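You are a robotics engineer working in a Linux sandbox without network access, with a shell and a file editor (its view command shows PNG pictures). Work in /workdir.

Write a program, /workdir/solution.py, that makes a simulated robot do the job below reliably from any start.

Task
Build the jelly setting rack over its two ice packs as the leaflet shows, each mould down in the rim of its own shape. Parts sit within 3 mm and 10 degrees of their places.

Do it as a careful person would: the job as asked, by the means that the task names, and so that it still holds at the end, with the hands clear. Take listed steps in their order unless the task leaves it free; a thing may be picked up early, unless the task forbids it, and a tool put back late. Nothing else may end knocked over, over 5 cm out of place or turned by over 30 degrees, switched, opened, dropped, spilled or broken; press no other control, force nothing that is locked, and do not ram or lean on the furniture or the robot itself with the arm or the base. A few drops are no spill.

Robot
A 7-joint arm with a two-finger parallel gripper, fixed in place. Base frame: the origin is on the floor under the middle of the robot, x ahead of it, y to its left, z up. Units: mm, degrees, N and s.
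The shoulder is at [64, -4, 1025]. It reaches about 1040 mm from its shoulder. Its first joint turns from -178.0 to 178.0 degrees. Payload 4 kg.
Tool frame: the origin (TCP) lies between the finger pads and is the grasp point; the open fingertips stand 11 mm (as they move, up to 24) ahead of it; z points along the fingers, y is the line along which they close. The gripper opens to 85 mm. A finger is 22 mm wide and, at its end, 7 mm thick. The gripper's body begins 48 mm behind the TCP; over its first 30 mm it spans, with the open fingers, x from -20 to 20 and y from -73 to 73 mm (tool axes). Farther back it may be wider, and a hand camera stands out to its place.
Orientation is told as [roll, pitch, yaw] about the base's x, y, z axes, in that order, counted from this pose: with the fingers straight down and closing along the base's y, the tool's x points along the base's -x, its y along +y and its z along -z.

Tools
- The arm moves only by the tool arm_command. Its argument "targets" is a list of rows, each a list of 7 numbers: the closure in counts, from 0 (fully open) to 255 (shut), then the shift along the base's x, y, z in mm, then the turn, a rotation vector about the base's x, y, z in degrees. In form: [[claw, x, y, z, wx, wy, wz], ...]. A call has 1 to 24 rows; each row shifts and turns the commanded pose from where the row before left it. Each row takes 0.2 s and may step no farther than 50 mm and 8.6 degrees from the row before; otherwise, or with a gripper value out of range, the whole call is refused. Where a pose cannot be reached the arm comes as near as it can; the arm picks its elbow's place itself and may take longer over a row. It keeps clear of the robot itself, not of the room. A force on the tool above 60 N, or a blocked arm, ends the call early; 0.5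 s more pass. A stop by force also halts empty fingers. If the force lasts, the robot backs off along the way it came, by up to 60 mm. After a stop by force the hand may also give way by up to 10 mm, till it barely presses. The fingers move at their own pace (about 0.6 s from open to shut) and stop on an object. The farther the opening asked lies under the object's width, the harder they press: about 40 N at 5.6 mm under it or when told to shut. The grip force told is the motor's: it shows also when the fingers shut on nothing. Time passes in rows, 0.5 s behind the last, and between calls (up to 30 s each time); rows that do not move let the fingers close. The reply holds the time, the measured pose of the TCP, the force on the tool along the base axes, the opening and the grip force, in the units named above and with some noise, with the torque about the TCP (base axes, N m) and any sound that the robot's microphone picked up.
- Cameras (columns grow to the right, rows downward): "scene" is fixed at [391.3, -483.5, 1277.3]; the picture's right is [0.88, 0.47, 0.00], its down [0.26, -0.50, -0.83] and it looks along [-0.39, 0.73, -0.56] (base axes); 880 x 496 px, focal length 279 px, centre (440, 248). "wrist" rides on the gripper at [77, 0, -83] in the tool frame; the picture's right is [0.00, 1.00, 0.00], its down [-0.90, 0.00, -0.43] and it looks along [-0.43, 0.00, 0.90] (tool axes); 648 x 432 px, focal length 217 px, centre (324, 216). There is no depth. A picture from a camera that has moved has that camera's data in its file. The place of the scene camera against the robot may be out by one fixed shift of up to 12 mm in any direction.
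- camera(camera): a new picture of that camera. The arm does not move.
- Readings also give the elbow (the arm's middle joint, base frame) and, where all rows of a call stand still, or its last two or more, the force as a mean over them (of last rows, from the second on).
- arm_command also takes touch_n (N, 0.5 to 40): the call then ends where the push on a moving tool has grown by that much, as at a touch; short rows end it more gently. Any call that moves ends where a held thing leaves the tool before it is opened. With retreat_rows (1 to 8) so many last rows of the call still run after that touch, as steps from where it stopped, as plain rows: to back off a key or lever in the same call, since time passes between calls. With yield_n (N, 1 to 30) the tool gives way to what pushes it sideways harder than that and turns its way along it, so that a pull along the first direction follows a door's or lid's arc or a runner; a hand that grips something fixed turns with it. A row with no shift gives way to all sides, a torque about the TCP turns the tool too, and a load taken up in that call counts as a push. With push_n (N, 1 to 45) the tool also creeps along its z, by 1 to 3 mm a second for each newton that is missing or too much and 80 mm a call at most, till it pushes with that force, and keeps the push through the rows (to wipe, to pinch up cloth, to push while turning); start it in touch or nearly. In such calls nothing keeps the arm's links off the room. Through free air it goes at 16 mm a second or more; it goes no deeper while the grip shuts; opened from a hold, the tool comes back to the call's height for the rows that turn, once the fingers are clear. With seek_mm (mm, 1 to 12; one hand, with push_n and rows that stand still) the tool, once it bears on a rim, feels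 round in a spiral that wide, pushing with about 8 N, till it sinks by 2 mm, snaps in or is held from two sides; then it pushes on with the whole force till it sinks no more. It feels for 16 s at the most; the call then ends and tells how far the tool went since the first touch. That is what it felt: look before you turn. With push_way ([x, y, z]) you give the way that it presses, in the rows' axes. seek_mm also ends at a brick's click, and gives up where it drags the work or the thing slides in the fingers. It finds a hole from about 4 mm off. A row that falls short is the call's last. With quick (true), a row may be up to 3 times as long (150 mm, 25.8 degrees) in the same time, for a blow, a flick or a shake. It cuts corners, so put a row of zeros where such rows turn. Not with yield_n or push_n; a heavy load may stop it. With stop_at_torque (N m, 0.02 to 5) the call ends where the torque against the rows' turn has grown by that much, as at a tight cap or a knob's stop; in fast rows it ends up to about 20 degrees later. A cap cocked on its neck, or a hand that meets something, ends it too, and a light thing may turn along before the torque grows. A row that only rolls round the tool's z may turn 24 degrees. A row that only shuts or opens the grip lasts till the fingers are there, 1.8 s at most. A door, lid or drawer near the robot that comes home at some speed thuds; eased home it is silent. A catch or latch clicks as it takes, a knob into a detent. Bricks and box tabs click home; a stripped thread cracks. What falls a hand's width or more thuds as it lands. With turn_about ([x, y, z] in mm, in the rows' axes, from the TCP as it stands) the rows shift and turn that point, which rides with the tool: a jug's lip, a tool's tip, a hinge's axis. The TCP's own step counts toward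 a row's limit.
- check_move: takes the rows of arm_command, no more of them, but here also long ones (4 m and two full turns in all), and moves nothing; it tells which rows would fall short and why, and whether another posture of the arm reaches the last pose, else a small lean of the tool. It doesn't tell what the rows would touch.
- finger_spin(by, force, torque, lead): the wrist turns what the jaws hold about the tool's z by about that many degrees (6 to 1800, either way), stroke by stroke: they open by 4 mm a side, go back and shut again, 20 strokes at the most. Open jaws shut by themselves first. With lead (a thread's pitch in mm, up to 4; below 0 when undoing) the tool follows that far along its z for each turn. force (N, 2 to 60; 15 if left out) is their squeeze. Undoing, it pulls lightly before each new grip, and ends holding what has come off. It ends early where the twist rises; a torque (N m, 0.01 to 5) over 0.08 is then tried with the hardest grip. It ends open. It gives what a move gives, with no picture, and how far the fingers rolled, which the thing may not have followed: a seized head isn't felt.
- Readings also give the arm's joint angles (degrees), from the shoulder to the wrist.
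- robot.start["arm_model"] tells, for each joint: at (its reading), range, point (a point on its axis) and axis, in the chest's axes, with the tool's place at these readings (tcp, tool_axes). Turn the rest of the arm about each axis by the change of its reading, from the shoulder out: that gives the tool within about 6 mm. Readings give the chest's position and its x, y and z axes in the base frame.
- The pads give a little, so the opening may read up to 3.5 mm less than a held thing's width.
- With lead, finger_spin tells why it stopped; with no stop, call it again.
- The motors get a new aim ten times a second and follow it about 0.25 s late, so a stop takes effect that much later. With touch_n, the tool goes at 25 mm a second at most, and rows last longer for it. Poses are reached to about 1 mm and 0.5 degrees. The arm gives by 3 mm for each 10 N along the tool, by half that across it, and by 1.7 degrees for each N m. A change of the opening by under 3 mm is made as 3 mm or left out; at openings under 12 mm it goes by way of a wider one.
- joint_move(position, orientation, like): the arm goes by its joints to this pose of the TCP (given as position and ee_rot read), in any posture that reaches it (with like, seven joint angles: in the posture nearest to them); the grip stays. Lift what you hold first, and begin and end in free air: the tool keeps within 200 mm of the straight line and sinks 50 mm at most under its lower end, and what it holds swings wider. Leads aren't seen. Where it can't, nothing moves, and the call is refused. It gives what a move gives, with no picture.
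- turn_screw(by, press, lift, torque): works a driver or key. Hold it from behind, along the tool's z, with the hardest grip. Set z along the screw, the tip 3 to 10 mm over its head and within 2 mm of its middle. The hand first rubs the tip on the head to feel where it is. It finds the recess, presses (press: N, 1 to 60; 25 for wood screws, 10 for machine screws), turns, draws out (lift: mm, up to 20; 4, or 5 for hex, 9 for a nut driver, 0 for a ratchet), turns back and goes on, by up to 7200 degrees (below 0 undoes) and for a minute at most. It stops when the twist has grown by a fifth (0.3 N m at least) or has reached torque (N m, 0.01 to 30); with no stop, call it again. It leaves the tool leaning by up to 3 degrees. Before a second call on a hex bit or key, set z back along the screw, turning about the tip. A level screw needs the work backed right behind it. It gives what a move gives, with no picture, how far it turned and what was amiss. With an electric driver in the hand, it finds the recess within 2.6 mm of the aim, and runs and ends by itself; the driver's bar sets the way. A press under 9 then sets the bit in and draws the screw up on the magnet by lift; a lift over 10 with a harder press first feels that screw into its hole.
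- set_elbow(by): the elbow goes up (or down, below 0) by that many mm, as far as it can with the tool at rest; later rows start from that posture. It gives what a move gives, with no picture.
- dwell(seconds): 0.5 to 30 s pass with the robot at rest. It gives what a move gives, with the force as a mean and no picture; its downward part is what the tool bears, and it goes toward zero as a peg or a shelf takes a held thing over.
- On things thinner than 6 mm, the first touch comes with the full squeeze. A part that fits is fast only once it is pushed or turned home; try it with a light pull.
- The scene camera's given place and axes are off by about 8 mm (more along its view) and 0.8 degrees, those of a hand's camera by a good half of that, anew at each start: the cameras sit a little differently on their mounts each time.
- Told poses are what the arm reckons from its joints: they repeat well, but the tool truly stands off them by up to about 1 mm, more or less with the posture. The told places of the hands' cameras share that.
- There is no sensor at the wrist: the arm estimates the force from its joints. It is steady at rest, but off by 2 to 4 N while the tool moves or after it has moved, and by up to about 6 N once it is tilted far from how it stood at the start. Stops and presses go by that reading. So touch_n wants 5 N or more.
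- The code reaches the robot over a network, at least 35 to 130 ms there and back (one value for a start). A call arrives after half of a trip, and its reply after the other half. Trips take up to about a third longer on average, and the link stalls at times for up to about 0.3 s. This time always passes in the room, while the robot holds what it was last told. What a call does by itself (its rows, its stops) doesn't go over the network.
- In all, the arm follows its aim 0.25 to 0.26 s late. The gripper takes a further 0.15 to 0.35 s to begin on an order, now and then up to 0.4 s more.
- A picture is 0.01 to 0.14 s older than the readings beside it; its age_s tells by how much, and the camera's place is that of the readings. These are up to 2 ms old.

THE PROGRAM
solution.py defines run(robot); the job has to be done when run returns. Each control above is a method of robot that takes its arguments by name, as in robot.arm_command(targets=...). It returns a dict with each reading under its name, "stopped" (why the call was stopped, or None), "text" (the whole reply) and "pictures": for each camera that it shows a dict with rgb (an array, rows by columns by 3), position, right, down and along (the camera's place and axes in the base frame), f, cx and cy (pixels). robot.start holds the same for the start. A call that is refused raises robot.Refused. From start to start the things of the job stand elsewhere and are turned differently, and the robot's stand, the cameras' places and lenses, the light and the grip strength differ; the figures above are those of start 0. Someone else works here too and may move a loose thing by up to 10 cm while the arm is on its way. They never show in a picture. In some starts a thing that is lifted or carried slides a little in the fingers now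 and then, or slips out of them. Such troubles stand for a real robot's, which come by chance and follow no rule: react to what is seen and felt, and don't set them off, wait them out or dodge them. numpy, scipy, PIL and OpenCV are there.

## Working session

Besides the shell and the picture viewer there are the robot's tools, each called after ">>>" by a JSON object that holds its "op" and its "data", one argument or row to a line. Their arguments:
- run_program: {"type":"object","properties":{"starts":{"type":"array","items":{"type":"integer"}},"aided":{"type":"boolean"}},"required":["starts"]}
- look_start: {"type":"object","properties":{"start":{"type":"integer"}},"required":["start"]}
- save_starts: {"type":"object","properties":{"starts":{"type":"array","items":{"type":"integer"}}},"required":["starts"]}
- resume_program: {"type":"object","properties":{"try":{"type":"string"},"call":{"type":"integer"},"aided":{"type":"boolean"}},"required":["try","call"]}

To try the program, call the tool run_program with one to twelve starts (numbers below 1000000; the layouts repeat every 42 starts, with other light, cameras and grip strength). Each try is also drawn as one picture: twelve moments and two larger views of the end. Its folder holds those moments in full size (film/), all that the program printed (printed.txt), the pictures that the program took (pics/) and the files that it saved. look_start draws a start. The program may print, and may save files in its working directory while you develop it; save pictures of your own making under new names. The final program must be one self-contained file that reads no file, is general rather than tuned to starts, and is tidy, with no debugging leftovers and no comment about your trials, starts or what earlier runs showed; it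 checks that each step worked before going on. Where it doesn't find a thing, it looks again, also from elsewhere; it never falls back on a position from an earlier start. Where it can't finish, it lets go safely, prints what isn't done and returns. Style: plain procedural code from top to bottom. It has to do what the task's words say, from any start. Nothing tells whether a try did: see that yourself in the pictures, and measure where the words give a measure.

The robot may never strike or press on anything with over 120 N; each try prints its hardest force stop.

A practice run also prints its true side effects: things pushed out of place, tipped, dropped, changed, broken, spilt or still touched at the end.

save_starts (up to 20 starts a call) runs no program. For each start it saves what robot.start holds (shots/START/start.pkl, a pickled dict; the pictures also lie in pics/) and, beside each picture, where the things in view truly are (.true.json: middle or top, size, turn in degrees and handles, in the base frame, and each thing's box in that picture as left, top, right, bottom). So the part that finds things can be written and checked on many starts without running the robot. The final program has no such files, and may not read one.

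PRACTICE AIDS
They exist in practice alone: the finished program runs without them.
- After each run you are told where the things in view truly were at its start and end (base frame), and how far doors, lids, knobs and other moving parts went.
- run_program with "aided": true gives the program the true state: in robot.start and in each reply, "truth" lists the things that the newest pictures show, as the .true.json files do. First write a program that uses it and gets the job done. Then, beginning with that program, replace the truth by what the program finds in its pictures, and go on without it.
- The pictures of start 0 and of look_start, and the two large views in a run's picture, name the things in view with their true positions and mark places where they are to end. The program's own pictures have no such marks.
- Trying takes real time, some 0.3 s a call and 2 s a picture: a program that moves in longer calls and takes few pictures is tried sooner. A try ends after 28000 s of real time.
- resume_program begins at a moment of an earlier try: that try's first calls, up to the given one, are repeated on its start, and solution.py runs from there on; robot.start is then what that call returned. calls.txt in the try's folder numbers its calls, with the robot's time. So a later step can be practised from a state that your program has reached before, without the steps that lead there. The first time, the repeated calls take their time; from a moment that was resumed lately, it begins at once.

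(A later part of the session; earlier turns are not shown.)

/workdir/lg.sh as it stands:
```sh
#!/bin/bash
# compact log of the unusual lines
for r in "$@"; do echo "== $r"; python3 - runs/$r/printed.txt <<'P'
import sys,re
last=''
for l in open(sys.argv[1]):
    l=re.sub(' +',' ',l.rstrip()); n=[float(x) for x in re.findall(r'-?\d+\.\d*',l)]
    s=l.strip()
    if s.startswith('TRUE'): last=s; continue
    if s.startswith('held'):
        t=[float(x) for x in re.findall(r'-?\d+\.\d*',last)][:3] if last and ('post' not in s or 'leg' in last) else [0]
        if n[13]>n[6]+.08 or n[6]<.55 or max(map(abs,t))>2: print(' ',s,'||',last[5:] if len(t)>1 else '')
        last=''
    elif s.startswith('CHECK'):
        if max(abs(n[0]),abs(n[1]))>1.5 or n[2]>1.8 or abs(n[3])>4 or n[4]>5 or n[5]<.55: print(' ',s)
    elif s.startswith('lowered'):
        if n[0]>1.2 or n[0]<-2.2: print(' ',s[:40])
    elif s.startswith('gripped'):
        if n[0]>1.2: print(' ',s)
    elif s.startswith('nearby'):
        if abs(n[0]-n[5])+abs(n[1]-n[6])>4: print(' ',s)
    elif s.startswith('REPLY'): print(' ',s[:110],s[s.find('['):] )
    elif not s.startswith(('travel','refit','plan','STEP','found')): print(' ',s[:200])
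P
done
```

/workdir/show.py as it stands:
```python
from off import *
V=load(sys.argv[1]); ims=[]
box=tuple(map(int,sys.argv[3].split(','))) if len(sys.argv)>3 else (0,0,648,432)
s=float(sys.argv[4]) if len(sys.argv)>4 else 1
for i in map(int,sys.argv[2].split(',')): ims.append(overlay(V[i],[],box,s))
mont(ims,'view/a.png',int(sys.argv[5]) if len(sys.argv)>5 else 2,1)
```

>>> {"op": "run_program", "data": {
  "starts": [0,1,4,5,7,8],
  "aided": true
}}

```text
start 0: the program ran to its end; ended at 606 s after 339 calls; force stops 0; side effects: none; picture: runs/012_start0/film.png
truly, at the start (base frame, mm): ice pan middle [690.0, 289.0, 759.0], turned -92.0 degrees; flat ice pack middle [473.0, 370.0, 753.0], turned -85.0 degrees; flat ice pack middle [479.0, 294.0, 753.0], turned -85.0 degrees; mould deck middle [530.0, 621.0, 761.0], turned -100.0 degrees; deep heart mould middle [563.0, 13.0, 755.0], turned -83.0 degrees; deep heart mould middle [489.0, 4.0, 755.0], turned -83.0 degrees; deep star mould middle [508.0, -145.0, 755.0], turned -83.0 degrees; deep star mould middle [638.0, 22.0, 755.0], turned -83.0 degrees; deep leaf mould middle [655.0, -126.0, 755.0], turned -83.0 degrees; deep leaf mould middle [580.0, -136.0, 755.0], turned -83.0 degrees; mould deck middle [684.0, 595.0, 761.0], turned -100.0 degrees; deep square mould middle [720.0, -43.0, 755.0], turned -83.0 degrees; deep square mould middle [646.0, -52.0, 755.0], turned -83.0 degrees; deep triangle mould middle [501.0, -70.0, 755.0], turned -83.0 degrees; deep triangle mould middle [715.0, 32.0, 755.0], turned -83.0 degrees; deep hexagon mould middle [571.0, -61.0, 755.0], turned -83.0 degrees
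truly, at the end (base frame, mm): ice pan middle [690.0, 289.0, 759.0], turned -92.0 degrees; mould deck middle [690.0, 289.0, 786.0], turned -92.0 degrees; deep heart mould middle [651.0, 233.0, 783.0], turned 88.0 degrees; deep star mould middle [655.0, 292.0, 783.0], turned -56.0 degrees; deep leaf mould middle [655.0, 347.0, 783.0], turned -91.0 degrees; deep leaf mould middle [726.0, 231.0, 783.0], turned -91.0 degrees; mould deck middle [692.0, 290.0, 846.0], turned -92.0 degrees; deep square mould middle [654.0, 233.0, 843.0], turned -92.0 degrees; deep square mould middle [731.0, 348.0, 843.0], turned -91.0 degrees; deep triangle mould middle [658.0, 295.0, 843.0], turned -33.0 degrees; deep triangle mould middle [733.0, 288.0, 843.0], turned -92.0 degrees; deep hexagon mould middle [657.0, 349.0, 843.0], turned -91.0 degrees; deep hexagon mould middle [727.0, 232.0, 843.0], turned -32.0 degrees; rack leg middle [743.0, 190.0, 803.0], turned -98.0 degrees; rack leg middle [639.0, 389.0, 803.0], turned -87.0 degrees; rack leg middle [749.0, 386.0, 803.0], turned -90.0 degrees
.3 -0.1 -0.5]
STEP square (731.2 346.5 830.6 y-91.8 t0.0)
  plan square cost 0.9 width 37.8 open 51.8
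    travel [642.7 -52.7 817.8] [ 7. 15.  0.] reach 515 miss 0.7 [-19.0, 44.0, -19.1, 91.8, 18.1, 32.0, -0.8]
    refit square (646.2 -52.3 742.6 y7.2 t0.0) -> (646.1 -52.2 742.8 y7.2 t0.0) q 0.96 [64]
    refit square (720.7 -42.9 742.6 y7.0 t0.0) -> (720.5 -42.8 742.7 y7.0 t0.0) q 0.95 [64]
    gripped left 0.0 width 37.2
    travel [728.2 346.6 883.2] [-2. 15. -0.] reach 702 miss 2.8 [28.4, 62.1, -8.3, 35.4, 16.5, 70.2, -37.2]
    TRUE deep square mould [-2.1  0.9  2.8] yaw -0 tilt 0 mine 0.6 65
    held square firm [-0.0 0.2 0.8 | 0.1 0.4 -0.2] q 0.47 slid [-1.7 1.0 2.8 | -0.1 -0.1 0.2] q 0.65 65
    refit teal deck (692.4 289.6 827.6 y88.2 t0.0) -> (692.4 289.8 826.8 y88.3 t0.1) q 0.92 [65]
    lowered left -2.5 [-0.3  0.2 -2.5] [-0.6  0.1  0.2]
    refit teal deck (692.4 289.8 827.6 y88.3 t0.0) -> (692.5 289.9 827.5 y88.3 t0.0) q 0.91 [66]
    refit square (730.7 346.5 828.1 y-1.5 t0.6) -> (731.6 347.3 829.7 y-1.3 t0.9) q 0.94 [66]
    refit square (730.7 346.5 828.1 y-1.5 t0.6) -> (731.2 347.5 828.5 y-1.3 t0.6) q 0.93 [66]
  CHECK square [-1.   0.3 -0.9] turn 0.4 tilt 0.9 q 0.94 [-0.7 -0.1 -2.1]
STEP square (653.8 233.0 830.6 y88.3 t0.0)
  plan square cost 0.4 width 37.8 open 51.8
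    travel [719.7 -43.  816.6] [7. 5. 0.] reach 642 miss 0.9 [-12.0, 57.8, -18.0, 58.2, 15.9, 61.1, 2.2]
    refit square (720.7 -42.9 742.6 y7.0 t0.0) -> (720.4 -43.0 742.6 y7.3 t0.0) q 0.96 [67]
    gripped left 0.2 width 37.2
    travel [652.6 233.  882.2] [-2.  5. -0.] reach 635 miss 0.9 [16.2, 49.9, -13.9, 61.2, 14.2, 65.7, -32.3]
    TRUE deep square mould [-1.1  0.1 -0.7] yaw -0 tilt 0 mine 0.3 68
    held square firm [-0.8 0.3 -0.0 | -0.0 -0.5 0.2] q 0.65 slid [-1.0 0.3 0.1 | -0.0 -0.8 0.2] q 0.66 68
    refit teal deck (692.5 289.9 827.6 y88.3 t0.0) -> (692.4 289.7 827.7 y88.3 t0.1) q 0.93 [68]
    lowered left 0.2 [ 0.4 -0.1  0.2] [-0.1 -0.4 -0.1]
    refit teal deck (692.4 289.7 827.6 y88.3 t0.0) -> (692.4 289.8 827.7 y88.2 t0.1) q 0.91 [69]
    refit square (654.3 232.7 830.8 y-1.8 t0.4) -> (655.1 232.7 831.2 y-1.8 t1.0) q 0.94 [69]
    refit square (654.3 232.7 830.8 y-1.8 t0.4) -> (654.7 232.8 830.9 y-1.8 t0.4) q 0.94 [69]
  CHECK square [-0.1 -1.1  0.6] turn -0.0 tilt 1.0 q 0.94 [-0.1 -1.1  0.3]
    travel [586.7 281.3 935.3] [10. 20.  0.] reach 537 miss 0.3 [23.4, 33.1, -13.2, 86.8, 21.6, 44.2, -36.5]
real seconds 539.6024968624115 cpu 70.011288468 sim None

start 1: the program ran to its end; ended at 577 s after 337 calls; force stops 0; side effects: none; picture: runs/012_start1/film.png
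truly, at the start (base frame, mm): ice pan middle [535.0, 265.0, 759.0], turned -88.0 degrees; flat ice pack middle [380.0, 358.0, 753.0], turned -90.0 degrees; flat ice pack middle [380.0, 282.0, 753.0], turned -90.0 degrees; mould deck middle [437.0, 617.0, 761.0], turned -95.0 degrees; deep heart mould middle [474.0, 32.0, 755.0], turned -86.0 degrees; deep heart mould middle [399.0, 26.0, 755.0], turned -86.0 degrees; deep star mould middle [410.0, -124.0, 755.0], turned -86.0 degrees; deep star mould middle [549.0, 37.0, 755.0], turned -86.0 degrees; deep leaf mould middle [558.0, -113.0, 755.0], turned -86.0 degrees; deep leaf mould middle [483.0, -118.0, 755.0], turned -86.0 degrees; mould deck middle [592.0, 604.0, 761.0], turned -95.0 degrees; deep square mould middle [628.0, -33.0, 755.0], turned -86.0 degrees; deep square mould middle [553.0, -38.0, 755.0], turned -86.0 degrees; deep triangle mould middle [408.0, -48.0, 755.0], turned -86.0 degrees; deep triangle mould middle [627.0, 43.0, 755.0], turned -86.0 degrees; deep hexagon mould middle [478.0, -43.0, 755.0], turned -86.0 degrees
truly, at the end (base frame, mm): ice pan middle [535.0, 265.0, 759.0], turned -88.0 degrees; mould deck middle [536.0, 265.0, 786.0], turned -88.0 degrees; deep heart mould middle [501.0, 205.0, 783.0], turned 92.0 degrees; deep star mould middle [501.0, 264.0, 783.0], turned -52.0 degrees; deep leaf mould middle [497.0, 321.0, 783.0], turned -88.0 degrees; deep leaf mould middle [575.0, 209.0, 783.0], turned -88.0 degrees; mould deck middle [536.0, 265.0, 846.0], turned -88.0 degrees; deep square mould middle [502.0, 205.0, 843.0], turned -88.0 degrees; deep square mould middle [572.0, 324.0, 843.0], turned -88.0 degrees; deep triangle mould middle [502.0, 267.0, 843.0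], turned -28.0 degrees; deep triangle mould middle [579.0, 267.0, 843.0], turned -87.0 degrees; deep hexagon mould middle [498.0, 321.0, 843.0], turned -88.0 degrees; deep hexagon mould middle [576.0, 208.0, 843.0], turned -88.0 degrees; rack leg middle [478.0, 360.0, 803.0], turned -88.0 degrees; rack leg middle [595.0, 168.0, 803.0], turned -84.0 degrees; rack leg middle [485.0, 165.0, 803.0], turned -87.0 degrees
 q 0.96 [-0.3  0.3  0.4]
STEP square (572.0 322.7 831.8 y-87.9 t0.0)
  plan square cost 0.4 width 37.8 open 51.8
    travel [552.1 -39.  817.8] [4. 5. 0.] reach 478 miss 0.5 [-17.5, 39.3, -18.9, 99.8, 18.0, 38.8, -6.5]
    refit square (553.1 -38.9 743.8 y4.0 t0.0) -> (553.4 -39.0 743.8 y4.1 t0.0) q 0.96 [64]
    refit square (628.0 -33.6 743.8 y4.1 t0.0) -> (628.1 -33.7 744.0 y4.1 t0.0) q 0.95 [64]
    gripped left -0.5 width 37.1
    travel [571.3 322.7 883. ] [2. 5. 0.] reach 604 miss 0.8 [24.7, 46.1, -17.7, 70.0, 17.8, 62.1, -42.1]
    TRUE deep square mould [-0.5 -0.9  0.8] yaw -0 tilt 1 mine 0.1 65
    held square firm [-0.4 0.4 0.4 | -0.1 -0.1 -0.2] q 0.73 slid [-1.2 0.7 1.2 | -0.8 -0.6 -0.7] q 0.76 65
    refit teal deck (537.2 263.4 828.8 y92.1 t0.0) -> (537.0 263.7 828.8 y92.1 t0.0) q 0.91 [65]
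    lowered left -0.1 [ 0.3 -0.1 -0.1] [-0.2 -0.1 -0.1]
    refit teal deck (537.0 263.7 828.8 y92.1 t0.0) -> (537.0 263.4 828.9 y92.1 t0.0) q 0.93 [66]
    refit square (572.3 322.8 831.7 y2.0 t0.2) -> (573.6 322.3 831.9 y2.0 t2.3) q 0.88 [66]
    refit square (572.3 322.8 831.7 y2.0 t0.2) -> (572.6 322.4 831.7 y2.0 t0.2) q 0.89 [66]
  CHECK square [0.2 0.8 0.1] turn -0.1 tilt 2.3 q 0.88 [ 0.3  0.6 -0.1]
STEP square (502.1 204.1 831.8 y92.1 t0.0)
  plan square cost 0.3 width 37.8 open 51.8
    travel [626.9 -33.7 817.8] [4. 5. 0.] reach 551 miss 0.6 [-14.5, 46.6, -18.6, 83.5, 17.4, 47.8, -5.3]
    refit square (628.0 -33.6 743.8 y4.1 t0.0) -> (628.1 -33.9 743.9 y4.1 t0.0) q 0.96 [67]
    gripped left 0.0 width 37.1
    travel [501.5 204.1 883.1] [ 2.  5. -0.] reach 490 miss 0.9 [13.5, 32.3, -18.9, 97.2, 16.9, 48.4, -37.8]
    TRUE deep square mould [-1.1 -0.   1. ] yaw 1 tilt 0 mine 0.1 68
    held square firm [-0.6 0.7 0.1 | -0.0 0.1 -0.2] q 0.68 slid [-0.8 0.9 0.4 | -0.2 0.1 -0.5] q 0.68 68
    refit teal deck (537.0 263.4 828.8 y92.1 t0.0) -> (537.1 263.3 828.6 y92.1 t0.0) q 0.89 [68]
    lowered left -0.5 [ 0.2  0.1 -0.5] [-0.1  0.1 -0.2]
    refit teal deck (537.1 263.3 828.8 y92.1 t0.0) -> (537.0 263.6 828.8 y92.1 t0.0) q 0.90 [69]
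    refit square (502.4 204.1 831.3 y1.9 t0.1) -> (503.5 203.7 832.4 y2.4 t1.6) q 0.90 [69]
    refit square (502.4 204.1 831.3 y1.9 t0.1) -> (502.5 204.2 831.4 y2.0 t0.1) q 0.89 [69]
  CHECK square [-0.1 -0.9  0.6] turn 0.3 tilt 1.6 q 0.90 [-0.1 -0.4 -0.4]
    travel [432.4 257.2 936.5] [10. 20.  0.] reach 412 miss 0.9 [27.7, 17.6, -17.3, 112.9, 27.3, 36.8, -53.4]
real seconds 518.9800546169281 cpu 74.372298949 sim None

start 4: the program ran to its end; ended at 610 s after 354 calls; force stops 0; side effects: none; picture: runs/012_start4/film.png
truly, at the start (base frame, mm): ice pan middle [668.0, 314.0, 759.0], turned -103.0 degrees; flat ice pack middle [490.0, 414.0, 753.0], turned -94.0 degrees; flat ice pack middle [486.0, 338.0, 753.0], turned -94.0 degrees; mould deck middle [525.0, 646.0, 761.0], turned -85.0 degrees; deep heart mould middle [579.0, 84.0, 755.0], turned -94.0 degrees; deep heart mould middle [505.0, 90.0, 755.0], turned -94.0 degrees; deep star mould middle [493.0, -60.0, 755.0], turned -94.0 degrees; deep star mould middle [654.0, 78.0, 755.0], turned -94.0 degrees; deep leaf mould middle [641.0, -71.0, 755.0], turned -94.0 degrees; deep leaf mould middle [566.0, -65.0, 755.0], turned -94.0 degrees; mould deck middle [680.0, 660.0, 761.0], turned -85.0 degrees; deep square mould middle [722.0, -2.0, 755.0], turned -94.0 degrees; deep square mould middle [647.0, 4.0, 755.0], turned -94.0 degrees; deep triangle mould middle [502.0, 15.0, 755.0], turned -94.0 degrees; deep triangle mould middle [732.0, 73.0, 755.0], turned -94.0 degrees; deep hexagon mould middle [572.0, 10.0, 755.0], turned -94.0 degrees
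truly, at the end (base frame, mm): ice pan middle [668.0, 314.0, 759.0], turned -103.0 degrees; mould deck middle [668.0, 314.0, 786.0], turned -102.0 degrees; deep heart mould middle [620.0, 265.0, 783.0], turned 78.0 degrees; deep star mould middle [634.0, 322.0, 783.0], turned -66.0 degrees; deep leaf mould middle [692.0, 249.0, 783.0], turned -102.0 degrees; deep leaf mould middle [645.0, 379.0, 783.0], turned -102.0 degrees; mould deck middle [668.0, 314.0, 846.0], turned -102.0 degrees; deep square mould middle [621.0, 265.0, 843.0], turned -102.0 degrees; deep square mould middle [718.0, 362.0, 843.0], turned -103.0 degrees; deep triangle mould middle [635.0, 325.0, 843.0], turned -42.0 degrees; deep triangle mould middle [709.0, 305.0, 843.0], turned -102.0 degrees; deep hexagon mould middle [644.0, 378.0, 843.0], turned -102.0 degrees; deep hexagon mould middle [692.0, 249.0, 843.0], turned -102.0 degrees; rack leg middle [593.0, 230.0, 803.0], turned -106.0 degrees; rack leg middle [635.0, 421.0, 803.0], turned -106.0 degrees; rack leg middle [743.0, 398.0, 803.0], turned -107.0 degrees
4]
STEP square (716.1 361.8 831.2 y-102.2 t0.0)
  plan square cost 0.6 width 37.8 open 51.8
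    travel [643.    3.5 818.4] [-4. 15.  0.] reach 512 miss 0.8 [-12.2, 44.2, -21.3, 92.1, 29.3, 33.9, -28.4]
    refit square (646.5 3.2 743.2 y85.8 t0.0) -> (646.5 3.1 743.2 y85.5 t0.0) q 0.96 [68]
    refit square (721.1 -2.5 743.2 y86.0 t0.0) -> (721.0 -2.6 743.2 y85.6 t0.0) q 0.95 [68]
    gripped left -0.7 width 37.4
    travel [712.4 362.6 882.8] [-12.  15.   0.] reach 706 miss 1.8 [30.1, 64.2, -13.8, 31.7, 24.1, 75.2, -51.5]
    TRUE deep square mould [ 0.4 -0.2 -2.6] yaw -1 tilt 1 mine 0.3 69
    held square firm [-0.6 0.3 0.4 | 0.0 0.8 0.0] q 0.69 slid [-14.1 0.1 3.8 | -0.2 -19.9 0.9] q 0.75 69
    refit teal deck (667.7 312.9 828.2 y77.8 t0.0) -> (667.8 313.0 827.8 y77.9 t0.0) q 0.91 [69]
    lowered left -2.7 [ 0.4  0.1 -2.7] [-0.3 -0.   0.1]
    refit teal deck (667.8 313.0 828.2 y77.9 t0.0) -> (668.0 312.8 828.1 y77.8 t0.0) q 0.91 [70]
    refit square (716.6 361.8 828.5 y78.0 t0.3) -> (718.6 361.0 830.3 y77.4 t3.3) q 0.89 [70]
    refit square (716.6 361.8 828.5 y78.0 t0.3) -> (716.7 361.5 828.8 y77.5 t0.3) q 0.90 [70]
  CHECK square [ 0.1  0.9 -1. ] turn -0.4 tilt 3.3 q 0.89 [ 0.1  0.3 -2.4]
STEP square (619.6 264.0 831.2 y77.8 t0.0)
  plan square cost 0.4 width 37.8 open 51.8
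    travel [720.1  -2.4 817.2] [-4.  5.  0.] reach 641 miss 0.9 [-9.5, 58.2, -22.6, 58.9, 22.3, 61.5, -15.8]
    refit square (721.1 -2.5 743.2 y86.0 t0.0) -> (721.3 -2.3 743.3 y85.6 t0.0) q 0.96 [71]
    gripped left 0.1 width 37.1
    travel [619.  264.1 882.7] [-12.   5.   0.] reach 619 miss 0.3 [16.9, 49.0, -21.3, 65.1, 21.3, 65.8, -51.3]
    TRUE deep square mould [ 0.4 -0.2 -0.1] yaw -0 tilt 1 mine 0.3 72
    held square firm [0.2 0.8 0.1 | -0.0 -0.2 0.1] q 0.68 slid [0.1 1.1 0.2 | -0.2 -0.3 0.1] q 0.69 72
    refit teal deck (668.0 312.8 828.2 y77.8 t0.0) -> (668.1 312.8 828.2 y77.7 t0.1) q 0.90 [72]
    lowered left -0.3 [ 0.5  0.2 -0.3] [ 0.3 -0.1 -0.3]
    refit teal deck (668.1 312.8 828.2 y77.7 t0.0) -> (668.1 312.8 828.1 y77.7 t0.0) q 0.92 [73]
    refit square (620.2 264.3 830.9 y77.5 t0.3) -> (620.2 263.7 830.8 y78.0 t0.6) q 0.91 [73]
    refit square (620.2 264.3 830.9 y77.5 t0.3) -> (620.4 264.0 830.9 y77.8 t0.3) q 0.91 [73]
  CHECK square [ 0.1 -0.7 -0.4] turn 0.3 tilt 0.6 q 0.91 [ 0.2 -0.7 -0.3]
    travel [564.1 305.2 935.9] [10. 20.  0.] reach 532 miss 1.0 [21.6, 33.5, -22.4, 88.2, 31.0, 46.1, -48.1]
real seconds 529.9603202342987 cpu 70.474267449 sim None

start 5: the program ran to its end; ended at 604 s after 363 calls; force stops 0; side effects: none; picture: runs/012_start5/film.png
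truly, at the start (base frame, mm): ice pan middle [686.0, 295.0, 759.0], turned -92.0 degrees; flat ice pack middle [500.0, 366.0, 753.0], turned -89.0 degrees; flat ice pack middle [501.0, 290.0, 753.0], turned -89.0 degrees; mould deck middle [528.0, 584.0, 761.0], turned -88.0 degrees; deep heart mould middle [576.0, 41.0, 755.0], turned -95.0 degrees; deep heart mould middle [502.0, 47.0, 755.0], turned -95.0 degrees; deep star mould middle [489.0, -103.0, 755.0], turned -95.0 degrees; deep star mould middle [651.0, 34.0, 755.0], turned -95.0 degrees; deep leaf mould middle [637.0, -115.0, 755.0], turned -95.0 degrees; deep leaf mould middle [562.0, -109.0, 755.0], turned -95.0 degrees; mould deck middle [684.0, 590.0, 761.0], turned -88.0 degrees; deep square mould middle [718.0, -47.0, 755.0], turned -95.0 degrees; deep square mould middle [643.0, -40.0, 755.0], turned -95.0 degrees; deep triangle mould middle [498.0, -28.0, 755.0], turned -95.0 degrees; deep triangle mould middle [729.0, 28.0, 755.0], turned -95.0 degrees; deep hexagon mould middle [569.0, -34.0, 755.0], turned -95.0 degrees
truly, at the end (base frame, mm): ice pan middle [686.0, 295.0, 759.0], turned -92.0 degrees; mould deck middle [687.0, 295.0, 786.0], turned -92.0 degrees; deep heart mould middle [648.0, 238.0, 783.0], turned 88.0 degrees; deep star mould middle [652.0, 296.0, 783.0], turned -55.0 degrees; deep leaf mould middle [652.0, 353.0, 783.0], turned -91.0 degrees; mould deck middle [687.0, 295.0, 846.0], turned -92.0 degrees; deep square mould middle [730.0, 352.0, 847.0], turned -92.0 degrees; deep square mould middle [649.0, 238.0, 843.0], turned -92.0 degrees; deep triangle mould middle [652.0, 292.0, 843.0], turned -152.0 degrees; deep triangle mould middle [728.0, 294.0, 843.0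], turned -91.0 degrees; deep hexagon mould middle [652.0, 354.0, 843.0], turned -91.0 degrees; deep hexagon mould middle [722.0, 236.0, 843.0], turned -92.0 degrees; rack leg middle [744.0, 391.0, 803.0], turned -90.0 degrees; rack leg middle [629.0, 199.0, 803.0], turned -90.0 degrees; rack leg middle [634.0, 394.0, 803.0], turned -90.0 degrees; rack leg middle [739.0, 195.0, 803.0], turned -90.0 degrees
tilt 19 mine 0.2 69
    held square firm [0.1 -0.4 0.2 | -0.0 0.1 0.1] q 0.64 slid [1.0 -1.2 0.5 | 1.1 2.4 1.3] q 0.65 69
    refit teal deck (687.5 293.2 828.3 y88.5 t0.0) -> (687.3 293.8 827.5 y88.4 t0.1) q 0.87 [69]
    lowered left -1.7 [-0.2  0.1 -1.7] [-0.1 -0.1  0.2]
    refit teal deck (687.3 293.8 828.3 y88.4 t0.0) -> (687.3 294.2 828.5 y88.5 t0.0) q 0.89 [70]
    refit square (725.7 350.8 829.7 y88.6 t0.1) -> (732.4 350.7 831.7 y88.2 t13.3) q 0.87 [70]
    refit square (725.7 350.8 829.7 y88.6 t0.1) -> (727.8 351.7 829.6 y88.9 t0.0) q 0.76 [70]
  CHECK square [ 0.3  1.1 -0.3] turn -0.2 tilt 13.3 q 0.87 [-0.6  2.  -1.8]
    travel [623.5 366.5 942. ] [ 3. 18.  0.] reach 628 miss 0.8 [34.8, 44.0, -5.8, 63.1, 16.5, 59.2, -42.3]
    travel [679.6 260.1 942. ] [53. 18.  0.] reach 628 miss 0.8 [4.8, 46.7, -28.9, 63.3, 13.9, 57.9, 24.4]
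    refit teal deck (687.3 294.2 828.3 y88.5 t0.0) -> (687.0 294.3 828.4 y88.5 t0.1) q 0.88 [71, 72]
    refit square (725.7 350.8 829.7 y88.6 t0.1) -> (729.4 351.4 831.4 y88.4 t4.5) q 0.84 [71, 72]
    refit square (725.7 350.8 829.7 y88.6 t0.1) -> (727.7 351.5 830.3 y88.6 t0.0) q 0.78 [71, 72]
  CHECK square [-0.1  2.  -0.1] turn -0.1 tilt 4.5 q 0.84 [-0.2  2.2 -1.1]
STEP square (648.5 237.3 831.3 y88.5 t0.0)
  plan square cost 0.7 width 37.8 open 51.8
    travel [642.8 -40.6 817.3] [-5.  5.  0.] reach 566 miss 0.7 [-9.4, 47.2, -9.5, 80.0, 9.1, 48.5, -7.1]
    refit square (643.8 -40.7 743.3 y85.1 t0.0) -> (643.7 -40.7 743.4 y85.2 t0.0) q 0.96 [73]
    gripped left -0.4 width 37.2
    travel [647.  237.3 882.7] [-2.  5.  0.] reach 631 miss 0.9 [19.1, 49.1, -8.4, 62.0, 9.3, 65.2, -29.6]
    TRUE deep square mould [-0.3 -0.1  0.5] yaw 0 tilt 0 mine 0.3 74
    held square firm [-0.2 0.5 0.2 | 0.0 -0.1 0.0] q 0.55 slid [0.4 0.8 0.3 | -3.7 4.1 -3.7] q 0.58 74
    refit teal deck (687.0 294.3 828.3 y88.5 t0.0) -> (687.0 294.3 828.1 y88.5 t0.1) q 0.82 [74]
    lowered left -0.1 [ 0.9 -0.1 -0.1] [ 0.1 -0.2 -0.3]
    refit teal deck (687.0 294.3 828.3 y88.5 t0.0) -> (686.9 294.1 828.2 y88.5 t0.1) q 0.86 [75]
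    refit square (649.5 237.2 831.3 y88.2 t0.2) -> (648.5 237.2 830.3 y88.1 t1.4) q 0.92 [75]
    refit square (649.5 237.2 831.3 y88.2 t0.2) -> (649.5 237.2 831.2 y87.8 t0.2) q 0.92 [75]
  CHECK square [ 0.1 -0.7 -1.1] turn -0.4 tilt 1.4 q 0.92 [ 0.1 -1.1 -0.2]
    travel [583.6 286.7 936. ] [10. 20.  0.] reach 537 miss 0.5 [27.9, 32.5, -7.2, 87.0, 17.2, 43.4, -34.4]
real seconds 530.1073608398438 cpu 65.50832825 sim None

start 7: the program ran to its end; ended at 586 s after 344 calls; force stops 0; side effects: none; picture: runs/012_start7/film.png
truly, at the start (base frame, mm): ice pan middle [701.0, 218.0, 759.0], turned -86.0 degrees; flat ice pack middle [530.0, 308.0, 753.0], turned -90.0 degrees; flat ice pack middle [530.0, 232.0, 753.0], turned -90.0 degrees; mould deck middle [571.0, 518.0, 761.0], turned -87.0 degrees; deep heart mould middle [624.0, -37.0, 755.0], turned -88.0 degrees; deep heart mould middle [549.0, -40.0, 755.0], turned -88.0 degrees; deep star mould middle [556.0, -190.0, 755.0], turned -88.0 degrees; deep star mould middle [699.0, -34.0, 755.0], turned -88.0 degrees; deep leaf mould middle [704.0, -184.0, 755.0], turned -88.0 degrees; deep leaf mould middle [629.0, -187.0, 755.0], turned -88.0 degrees; mould deck middle [727.0, 527.0, 761.0], turned -87.0 degrees; deep square mould middle [776.0, -106.0, 755.0], turned -88.0 degrees; deep square mould middle [701.0, -109.0, 755.0], turned -88.0 degrees; deep triangle mould middle [555.0, -115.0, 755.0], turned -88.0 degrees; deep triangle mould middle [777.0, -31.0, 755.0], turned -88.0 degrees; deep hexagon mould middle [626.0, -112.0, 755.0], turned -88.0 degrees
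truly, at the end (base frame, mm): ice pan middle [701.0, 218.0, 759.0], turned -86.0 degrees; mould deck middle [701.0, 218.0, 786.0], turned -85.0 degrees; deep heart mould middle [669.0, 156.0, 783.0], turned 95.0 degrees; deep star mould middle [664.0, 216.0, 783.0], turned -49.0 degrees; deep leaf mould middle [659.0, 272.0, 783.0], turned -85.0 degrees; mould deck middle [701.0, 218.0, 846.0], turned -85.0 degrees; deep square mould middle [669.0, 157.0, 843.0], turned -85.0 degrees; deep square mould middle [733.0, 279.0, 843.0], turned -86.0 degrees; deep triangle mould middle [666.0, 219.0, 843.0], turned -26.0 degrees; deep triangle mould middle [742.0, 221.0, 843.0], turned -86.0 degrees; deep hexagon mould middle [743.0, 163.0, 843.0], turned -85.0 degrees; deep hexagon mould middle [660.0, 273.0, 843.0], turned -84.0 degrees; rack leg middle [763.0, 124.0, 803.0], turned -85.0 degrees; rack leg middle [654.0, 115.0, 803.0], turned -85.0 degrees; rack leg middle [747.0, 321.0, 803.0], turned -85.0 degrees; rack leg middle [637.0, 311.0, 803.0], turned -85.0 degrees
.7 -0.4 -1.6]
STEP square (732.8 278.3 830.6 y-85.1 t0.0)
  plan square cost 0.5 width 37.8 open 51.8
    travel [ 697.9 -109.9  817.3] [ 2. 10.  0.] reach 603 miss 1.2 [-24.1, 54.6, -27.4, 70.1, 26.1, 51.1, -3.4]
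    refit square (700.1 -109.8 742.6 y2.2 t0.0) -> (700.2 -109.8 742.7 y2.3 t0.0) q 0.96 [69]
    refit square (774.8 -106.8 742.6 y2.1 t0.0) -> (775.0 -106.8 742.7 y2.4 t0.0) q 0.95 [69]
    gripped left -0.3 width 37.5
    travel [730.8 278.2 882.4] [ 5. 10. -0.] reach 694 miss 0.7 [16.6, 61.9, -25.4, 38.5, 27.1, 73.6, -28.2]
    TRUE deep square mould [-0.7 -1.2  1.5] yaw -0 tilt 1 mine 0.3 70
    held square firm [0.2 -0.2 0.5 | -0.0 0.2 0.1] q 0.50 slid [-3.2 -1.2 7.1 | 2.1 0.8 2.2] q 0.63 70
    refit teal deck (700.9 217.4 827.6 y94.9 t0.0) -> (700.7 217.5 827.2 y94.9 t0.1) q 0.94 [70]
    lowered left -0.3 [ 0.5  0.3 -0.3] [-0.3 -0.4 -0.2]
    refit teal deck (700.7 217.5 827.6 y94.9 t0.0) -> (700.8 217.2 827.4 y94.9 t0.1) q 0.93 [71]
    refit square (733.3 278.5 830.3 y4.6 t0.5) -> (735.1 278.6 830.4 y4.1 t4.8) q 0.91 [71]
    refit square (733.3 278.5 830.3 y4.6 t0.5) -> (732.8 278.4 830.3 y4.0 t0.4) q 0.91 [71]
  CHECK square [-0.4  0.4 -0.3] turn -0.8 tilt 4.8 q 0.91 [-0.3  0.1 -0.4]
STEP square (668.9 156.2 830.6 y94.9 t0.0)
  plan square cost 0.4 width 37.8 open 51.8
    travel [ 773.8 -106.9  816.6] [2. 5. 0.] reach 702 miss 0.9 [-15.2, 69.1, -25.4, 34.1, 23.9, 74.7, 3.5]
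    refit square (774.8 -106.8 742.6 y2.1 t0.0) -> (775.1 -106.7 742.6 y2.4 t0.0) q 0.96 [72]
    gripped left 0.3 width 37.5
    travel [667.6 156.1 881.1] [5. 5. 0.] reach 623 miss 1.3 [2.0, 50.9, -28.1, 63.7, 25.0, 66.0, -24.7]
    TRUE deep square mould [ 0.1 -1.2  0.1] yaw -1 tilt 0 mine 0.0 73
    held square firm [0.1 -0.5 0.3 | -0.0 -0.2 1.0] q 0.67 slid [-2.4 0.8 5.4 | -3.1 0.4 -1.2] q 0.69 73
    refit teal deck (700.8 217.2 827.6 y94.9 t0.0) -> (700.9 217.2 827.3 y94.9 t0.0) q 0.91 [73]
    lowered left -0.1 [ 0.  -0.3 -0.1] [-0.1 -0.3 -0.1]
    refit teal deck (700.9 217.2 827.6 y94.9 t0.0) -> (700.8 217.3 827.3 y94.8 t0.0) q 0.90 [74]
    refit square (669.2 156.0 830.5 y4.7 t0.4) -> (670.3 156.4 831.3 y4.8 t2.0) q 0.93 [74]
    refit square (669.2 156.0 830.5 y4.7 t0.4) -> (669.3 156.1 830.5 y5.1 t0.4) q 0.86 [74]
  CHECK square [-0.3 -0.6  0.7] turn 0.0 tilt 2.0 q 0.93 [-0.3 -0.4 -0.1]
    travel [597.7 209.7 935.3] [10. 20.  0.] reach 515 miss 1.2 [6.3, 32.5, -26.8, 91.4, 29.4, 43.1, -36.2]
real seconds 524.1929168701172 cpu 69.141838715 sim None

start 8: the program ran to its end; ended at 621 s after 360 calls; force stops 0; side effects: none; picture: runs/012_start8/film.png
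truly, at the start (base frame, mm): ice pan middle [712.0, 272.0, 759.0], turned -79.0 degrees; flat ice pack middle [516.0, 369.0, 753.0], turned -85.0 degrees; flat ice pack middle [522.0, 294.0, 753.0], turned -85.0 degrees; mould deck middle [587.0, 612.0, 761.0], turned -93.0 degrees; deep heart mould middle [623.0, 13.0, 755.0], turned -86.0 degrees; deep heart mould middle [548.0, 8.0, 755.0], turned -86.0 degrees; deep star mould middle [559.0, -142.0, 755.0], turned -86.0 degrees; deep star mould middle [699.0, 18.0, 755.0], turned -86.0 degrees; deep leaf mould middle [707.0, -132.0, 755.0], turned -86.0 degrees; deep leaf mould middle [632.0, -137.0, 755.0], turned -86.0 degrees; mould deck middle [743.0, 604.0, 761.0], turned -93.0 degrees; deep square mould middle [777.0, -52.0, 755.0], turned -86.0 degrees; deep square mould middle [702.0, -57.0, 755.0], turned -86.0 degrees; deep triangle mould middle [557.0, -66.0, 755.0], turned -86.0 degrees; deep triangle mould middle [776.0, 24.0, 755.0], turned -86.0 degrees; deep hexagon mould middle [627.0, -62.0, 755.0], turned -86.0 degrees
truly, at the end (base frame, mm): ice pan middle [712.0, 272.0, 759.0], turned -79.0 degrees; mould deck middle [713.0, 271.0, 786.0], turned -79.0 degrees; deep heart mould middle [687.0, 207.0, 783.0], turned 102.0 degrees; deep star mould middle [677.0, 263.0, 783.0], turned -115.0 degrees; deep leaf mould middle [665.0, 322.0, 783.0], turned -77.0 degrees; mould deck middle [712.0, 272.0, 846.0], turned -79.0 degrees; deep square mould middle [688.0, 208.0, 843.0], turned -78.0 degrees; deep square mould middle [737.0, 336.0, 843.0], turned -79.0 degrees; deep triangle mould middle [677.0, 269.0, 843.0], turned -18.0 degrees; deep triangle mould middle [752.0, 281.0, 843.0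], turned -79.0 degrees; deep hexagon mould middle [665.0, 322.0, 843.0], turned -78.0 degrees; deep hexagon mould middle [759.0, 222.0, 843.0], turned -79.0 degrees; rack leg middle [786.0, 186.0, 803.0], turned -104.0 degrees; rack leg middle [678.0, 165.0, 803.0], turned -74.0 degrees; rack leg middle [747.0, 379.0, 803.0], turned -104.0 degrees; rack leg middle [639.0, 357.0, 803.0], turned -74.0 degrees
-0.1]
STEP square (737.0 336.6 831.2 y-78.6 t0.0)
  plan square cost 0.6 width 37.8 open 51.8
    travel [698.9 -56.3 818.4] [ 4. 15.  0.] reach 570 miss 0.9 [-19.1, 50.9, -23.8, 78.1, 24.2, 41.0, -7.0]
    refit square (702.4 -56.1 743.2 y3.9 t0.0) -> (702.4 -56.2 743.3 y4.0 t0.0) q 0.96 [68]
    refit square (777.1 -50.9 743.2 y3.7 t0.0) -> (777.2 -51.1 743.4 y3.8 t0.0) q 0.95 [68]
    gripped left -0.3 width 37.6
    travel [733.1 335.8 883.9] [11. 15. -0.] reach 693 miss 0.9 [22.2, 61.7, -21.5, 39.1, 25.9, 67.7, -26.1]
    TRUE deep square mould [-0.9  0.1  0.3] yaw -1 tilt 0 mine 0.1 69
    held square firm [-0.7 0.2 0.2 | -0.0 0.5 0.7] q 0.79 slid [-0.8 0.0 0.5 | 0.6 0.9 1.3] q 0.80 69
    refit teal deck (712.2 272.4 828.2 y101.4 t0.0) -> (712.2 272.3 828.1 y101.5 t0.1) q 0.92 [69]
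    lowered left -0.1 [ 0.9  0.3 -0.1] [-0.2  0.1 -0.1]
    refit teal deck (712.2 272.3 828.2 y101.5 t0.0) -> (712.3 272.4 828.1 y101.5 t0.1) q 0.87 [70]
    refit square (737.7 336.6 831.1 y11.4 t0.2) -> (737.3 336.3 830.5 y11.3 t0.4) q 0.94 [70]
    refit square (737.7 336.6 831.1 y11.4 t0.2) -> (737.6 336.3 831.0 y11.4 t0.2) q 0.94 [70]
  CHECK square [ 0.4  0.5 -0.7] turn -0.2 tilt 0.4 q 0.94 [ 0.5  0.5 -0.2]
STEP square (687.6 208.2 831.2 y101.5 t0.0)
  plan square cost 0.4 width 37.8 open 51.8
    travel [776.1 -51.  817.2] [4. 5. 0.] reach 698 miss 0.7 [-10.2, 68.1, -22.3, 35.6, 20.9, 73.9, 1.1]
    refit square (777.1 -50.9 743.2 y3.7 t0.0) -> (777.3 -51.6 743.2 y3.9 t0.0) q 0.96 [71]
    gripped left 0.5 width 37.3
    travel [686.5 208.  882.4] [11.  5.  0.] reach 656 miss 1.5 [9.4, 54.8, -24.1, 53.3, 21.8, 70.8, -18.2]
    TRUE deep square mould [-0.3  0.1  0.5] yaw -0 tilt 0 mine 0.1 72
    held square firm [-0.2 0.0 0.3 | -0.0 -0.3 0.2] q 0.64 slid [-3.5 0.3 6.1 | -1.8 0.1 -1.8] q 0.69 72
    refit teal deck (712.3 272.4 828.2 y101.5 t0.0) -> (712.3 272.6 828.3 y101.4 t0.1) q 0.93 [72]
    lowered left -0.1 [ 0.1  0.  -0.1] [-0.2  0.2  0.3]
    refit teal deck (712.3 272.6 828.2 y101.4 t0.0) -> (712.2 272.6 828.2 y101.5 t0.1) q 0.92 [73]
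    refit square (687.5 208.4 831.1 y11.7 t0.3) -> (688.7 208.8 831.9 y12.3 t1.3) q 0.94 [73]
    refit square (687.5 208.4 831.1 y11.7 t0.3) -> (687.7 208.6 831.1 y12.2 t0.3) q 0.82 [73]
  CHECK square [ 0.2 -0.7  0.7] turn 0.8 tilt 1.3 q 0.94 [ 0.2 -0.2 -0.1]
    travel [608.9 263.9 935.8] [10. 20.  0.] reach 547 miss 0.9 [15.7, 35.6, -21.8, 84.2, 27.9, 46.5, -38.5]
real seconds 517.0036828517914 cpu 67.208834409 sim None
```

```bash
cd /workdir && ./lg.sh 012_start0 012_start1 012_start4 012_start5 012_start7 012_start8 | cut -c1-200
```

```text
== 012_start0
  calibrated [ 3.85149084 -3.33671944 1.10719962] 739.6042050347428
  REPLY 118.8 stopped in row 6: the force on the tool changed by as much as was asked; the commanded pose now li [0.2, 0.4, 3.4] 50.1 []
  REPLY 147.7 stopped in row 6: the force on the tool changed by as much as was asked; the commanded pose now li [0.4, -0.7, -0.8] 8.1 []
  held leaf firm [0.6 -0.0 0.1 | -0.1 0.4 0.6] q 0.29 slid [-0.2 1.5 3.6 | -0.1 -0.2 -0.0] q 0.74 25 || deep leaf mould [-0.9 1.6 2.6] yaw -30 tilt 1 mine 0.6 25
  CHECK leaf [-1.4 0.1 -3.8] turn 1.3 tilt 5.4 q 0.85 [-0.4 0.8 -1.3]
  held leaf firm [-1.0 -0.5 -0.4 | 0.0 -0.2 -0.7] q 0.74 slid [-0.7 -0.2 -1.4 | -0.1 -0.6 -1.8] q 0.73 28 || deep leaf mould [-0.4 -0.2 -2.3] yaw -28 tilt 0 mine 0.1 28
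  held teal deck firm [-1.6 -0.2 0.8 | 0.1 -0.8 -0.2] q 0.82 slid [-2.4 -0.3 2.8 | 0.3 0.1 -0.1] q 0.88 49 || mould deck [-2. -0.6 3.2] yaw -0 tilt 0 mine 0.3 49
  held teal deck firm [-0.1 -0.1 1.0 | 0.0 0.4 0.0] q 0.82 slid [-0.6 -0.1 2.1 | 0.1 1.0 0.1] q 0.85 50 || mould deck [-0.6 0.1 2.1] yaw -0 tilt 1 mine 0.1 50
  lowered left 1.9 [0.6 0.3 1.9] [-0.6 -0.
  held triangle firm [-1.5 -0.5 0.4 | 0.0 0.6 -0.3] q 0.61 slid [-1.4 0.6 -1.7 | -1.2 -1.0 -0.8] q 0.85 56 || deep triangle mould [ 0.4 -0.5 -3.4] yaw 30 tilt 1 mine 0.4 56
  held hexagon firm [-0.8 -0.2 0.0 | 0.0 0.2 -0.3] q 0.48 slid [0.0 -0.1 -0.3 | -0.4 4.2 -0.9] q 0.90 59 || deep triangle mould [ 49.7 -25.6 23.7] yaw -30 tilt 0 mine 0.3 59
  held square firm [-0.0 0.2 0.8 | 0.1 0.4 -0.2] q 0.47 slid [-1.7 1.0 2.8 | -0.1 -0.1 0.2] q 0.65 65 || deep square mould [-2.1 0.9 2.8] yaw -0 tilt 0 mine 0.6 65
  lowered left -2.5 [-0.3 0.2 -2.5] [-0.6 
  real seconds 539.6024968624115 cpu 70.011288468 sim None
== 012_start1
  calibrated [ 6.8870977 -1.64340931 -9.51515107] 740.7956999304042
  REPLY 196.3 stopped in row 6: the force on the tool changed by as much as was asked; the commanded pose now li [1.9, 0.2, 2.9] 44.1 []
  CHECK heart [ 0.9 -0.1 0.4] turn 1.0 tilt 5.3 q 0.92 [ 0.6 0.4 -0.2]
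  held post firm [1.1 1.0 -0.1 | -0.3 0.6 0.0] q 0.50 slid [-0.6 1.0 3.8 | -0.3 0.5 1.4] q 0.71 40 || 
  REPLY 371.2 stopped in row 6: the force on the tool changed by as much as was asked; the commanded pose now li [2.1, 0.6, 2.8] 17.8 []
  held triangle firm [-0.7 0.8 0.2 | -0.1 -0.2 0.2] q 0.76 slid [-4.4 -1.6 4.2 | 4.6 -2.4 3.3] q 0.87 53 || deep triangle mould [-0.3 0.5 0.7] yaw 30 tilt 0 mine 0.4 53
  held hexagon firm [-0.1 0.6 -0.0 | 0.0 -0.1 -0.3] q 0.88 slid [-0.1 0.6 -0.0 | 0.0 -0.1 -0.3] q 0.88 59 || deep triangle mould [ 2.4 -60.3 17.9] yaw -29 tilt 0 mine 0.2 59
  real seconds 518.9800546169281 cpu 74.372298949 sim None
== 012_start4
  calibrated [ 2.94078187 -2.98416744 1.4145669 ] 740.2126275085047
  CHECK post [0.2 0.7 0.2] turn 0.0 tilt 3.3 q 0.39 [ 0. 0.4 -0.1]
  CHECK post [ 0.4 -0.7 1.8] turn 0.0 tilt 0.5 q 0.40 [-0.2 0.5 -0.1]
  held teal deck firm [-1.2 -0.1 0.9 | 0.1 -0.8 0.0] q 0.73 slid [-1.8 -0.2 2.6 | 0.1 -0.0 0.2] q 0.78 54 || mould deck [-1.7 0. 3.5] yaw -0 tilt 1 mine 0.2 54
  lowered left 2.4 [0.2 0.3 2.4] [-0.7 -0.
  held triangle firm [0.7 0.9 0.8 | -0.2 0.0 0.3] q 0.73 slid [-0.2 2.4 2.5 | -6.0 2.4 -3.9] q 0.87 57 || deep triangle mould [4. 6.6 2.5] yaw 30 tilt 0 mine 0.4 57
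  held triangle firm [-1.8 0.3 0.1 | 0.0 -0.1 0.6] q 0.69 slid [-4.0 1.2 2.2 | -1.5 -1.3 0.1] q 0.81 60 || deep triangle mould [ 6.1 -0.4 1.6] yaw 29 tilt 0 mine 0.2 60
  held hexagon firm [0.2 0.6 0.1 | -0.0 -0.0 -0.3] q 0.87 slid [0.2 0.6 0.1 | -0.0 -0.0 -0.3] q 0.87 66 || deep triangle mould [ 2.4 -58.8 17. ] yaw 30 tilt 0 mine 0.1 66
  held square firm [-0.6 0.3 0.4 | 0.0 0.8 0.0] q 0.69 slid [-14.1 0.1 3.8 | -0.2 -19.9 0.9] q 0.75 69 || deep square mould [ 0.4 -0.2 -2.6] yaw -1 tilt 1 mine 0.3 69
  lowered left -2.7 [ 0.4 0.1 -2.7] [-0.3 
  real seconds 529.9603202342987 cpu 70.474267449 sim None
== 012_start5
  calibrated [ 0.29570052 -0.27005746 6.5636208 ] 740.3490303313102
  REPLY 114.6 stopped in row 6: the force on the tool changed by as much as was asked; the commanded pose now li [1.2, -0.4, 0.1] 50.1 []
  held post firm [-0.7 0.4 0.1 | -0.1 0.1 -0.0] q 0.69 slid [-1.1 0.6 0.7 | -0.0 0.5 1.4] q 0.78 47 || 
  CHECK post [ 0.9 -0.9 1.4] turn 0.0 tilt 2.2 q 0.47 [ 0.9 -0.4 0.4]
  held triangle firm [0.2 -0.0 0.3 | -0.2 0.5 1.1] q 0.87 slid [0.2 -0.0 0.3 | -0.2 0.5 1.1] q 0.87 56 || deep triangle mould [-2.9 6.4 -0.5] yaw 29 tilt 0 mine 0.1 56
  held triangle firm [0.0 0.5 0.4 | 0.1 -0.2 0.2] q 0.87 slid [0.0 0.5 0.4 | 0.1 -0.2 0.2] q 0.87 59 || deep triangle mould [-3.6 7.2 0.4] yaw 29 tilt 0 mine 0.2 59
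  held hexagon firm [0.2 0.6 0.1 | 0.0 0.2 -0.8] q 0.85 slid [0.1 0.7 0.2 | 0.0 0.2 -1.2] q 0.85 62 || deep triangle mould [ -0.1 -57.6 20.8] yaw -29 tilt 0 mine 0.3 62
  held square firm [-0.5 0.2 -0.5 | -0.0 0.2 0.2] q 0.49 slid [-13.1 1.2 4.4 | -0.1 -17.6 0.1] q 0.71 68 || deep square mould [ 0.2 0.3 -1.6] yaw 0 tilt 2 mine 0.4 68
  held square firm [0.1 -0.4 0.2 | -0.0 0.1 0.1] q 0.64 slid [1.0 -1.2 0.5 | 1.1 2.4 1.3] q 0.65 69 || deep square mould [10.4 -0.8 -7.8] yaw -0 tilt 19 mine 0.2 69
  CHECK square [ 0.3 1.1 -0.3] turn -0.2 tilt 13.3 q 0.87 [-0.6 2. -1.8]
  CHECK square [-0.1 2. -0.1] turn -0.1 tilt 4.5 q 0.84 [-0.2 2.2 -1.1]
  real seconds 530.1073608398438 cpu 65.50832825 sim None
== 012_start7
  calibrated [-2.47381616 4.10471096 -2.24760965] 739.6066543817498
  held post firm [-0.4 -0.1 0.2 | 0.0 -0.5 0.1] q 0.67 slid [7.9 -0.8 0.2 | 0.4 7.8 2.4] q 0.77 37 || 
  CHECK post [ 0.7 0.6 -0.5] turn 0.0 tilt 3.6 q 0.50 [ 0.6 0.5 -0.6]
  held hexagon firm [0.3 -0.7 0.3 | 0.0 0.4 0.1] q 0.71 slid [-8.0 -0.3 5.3 | -0.8 -10.1 -0.7] q 0.89 66 || deep triangle mould [ 0. 52.9 17.3] yaw 30 tilt 0 mine 0.3 66
  held hexagon firm [-0.2 0.1 -0.1 | 0.0 0.1 0.4] q 0.90 slid [-0.2 0.1 -0.1 | 0.0 0.1 0.4] q 0.90 67 || deep triangle mould [-1.9 53.3 15.9] yaw 30 tilt 0 mine 0.3 67
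  held square firm [0.2 -0.2 0.5 | -0.0 0.2 0.1] q 0.50 slid [-3.2 -1.2 7.1 | 2.1 0.8 2.2] q 0.63 70 || deep square mould [-0.7 -1.2 1.5] yaw -0 tilt 1 mine 0.3 70
  real seconds 524.1929168701172 cpu 69.141838715 sim None
== 012_start8
  calibrated [-0.23496621 -0.93552563 -5.71184477] 740.1756931766415
  held star firm [0.2 -0.5 1.1 | -0.1 0.4 0.7] q 0.93 slid [0.2 -0.5 1.1 | -0.1 0.4 0.7] q 0.93 19 || deep star mould [-1.8 -0.4 2.6] yaw -18 tilt 0 mine 0.4 19
  held leaf firm [-0.4 0.4 0.0 | 0.0 0.1 -0.7] q 0.62 slid [-5.4 0.8 3.1 | 0.2 -5.8 -0.1] q 0.73 25 || deep leaf mould [-1.7 1.4 0.7] yaw -30 tilt 0 mine 0.3 25
  held leaf firm [0.3 -0.1 0.4 | -0.0 0.4 -0.2] q 0.42 slid [1.4 0.6 0.9 | -0.7 0.3 1.7] q 0.60 28 || deep leaf mould [0. 1.3 3.7] yaw -30 tilt 1 mine 0.2 28
  held post firm [-0.3 0.1 0.1 | -0.0 -0.2 -0.1] q 0.66 slid [9.3 0.0 0.1 | -0.3 9.0 1.3] q 0.76 37 || 
  CHECK post [ 0.4 -0.8 0.3] turn 0.0 tilt 3.0 q 0.53 [ 0.4 -0.9 -0.2]
  held triangle firm [0.2 0.2 0.3 | -0.1 -0.2 0.1] q 0.64 slid [-2.3 -0.8 3.2 | 0.6 -0.7 0.5] q 0.76 57 || deep triangle mould [-1.9 -0.4 2.7] yaw 30 tilt 0 mine 0.4 57
  held triangle firm [-0.1 -0.2 0.5 | 0.1 0.1 -0.2] q 0.72 slid [-0.7 -1.4 2.0 | 5.3 2.8 3.3] q 0.86 60 || deep triangle mould [-1.3 -0.3 1.4] yaw 31 tilt 0 mine 0.4 60
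  held hexagon firm [0.7 0.2 0.7 | 0.0 0.2 -0.2] q 0.73 slid [-2.7 0.0 6.8 | 0.1 0.7 -0.1] q 0.76 63 || deep triangle mould [ -0. -57.7 19.5] yaw -29 tilt 0 mine 0.3 63
  real seconds 517.0036828517914 cpu 67.208834409 sim None
```

```bash
cd /workdir && python3 show.py 012_start5 69,70,71,72,73,74 200,130,450,330 2 3
```

```text
(no output)
```

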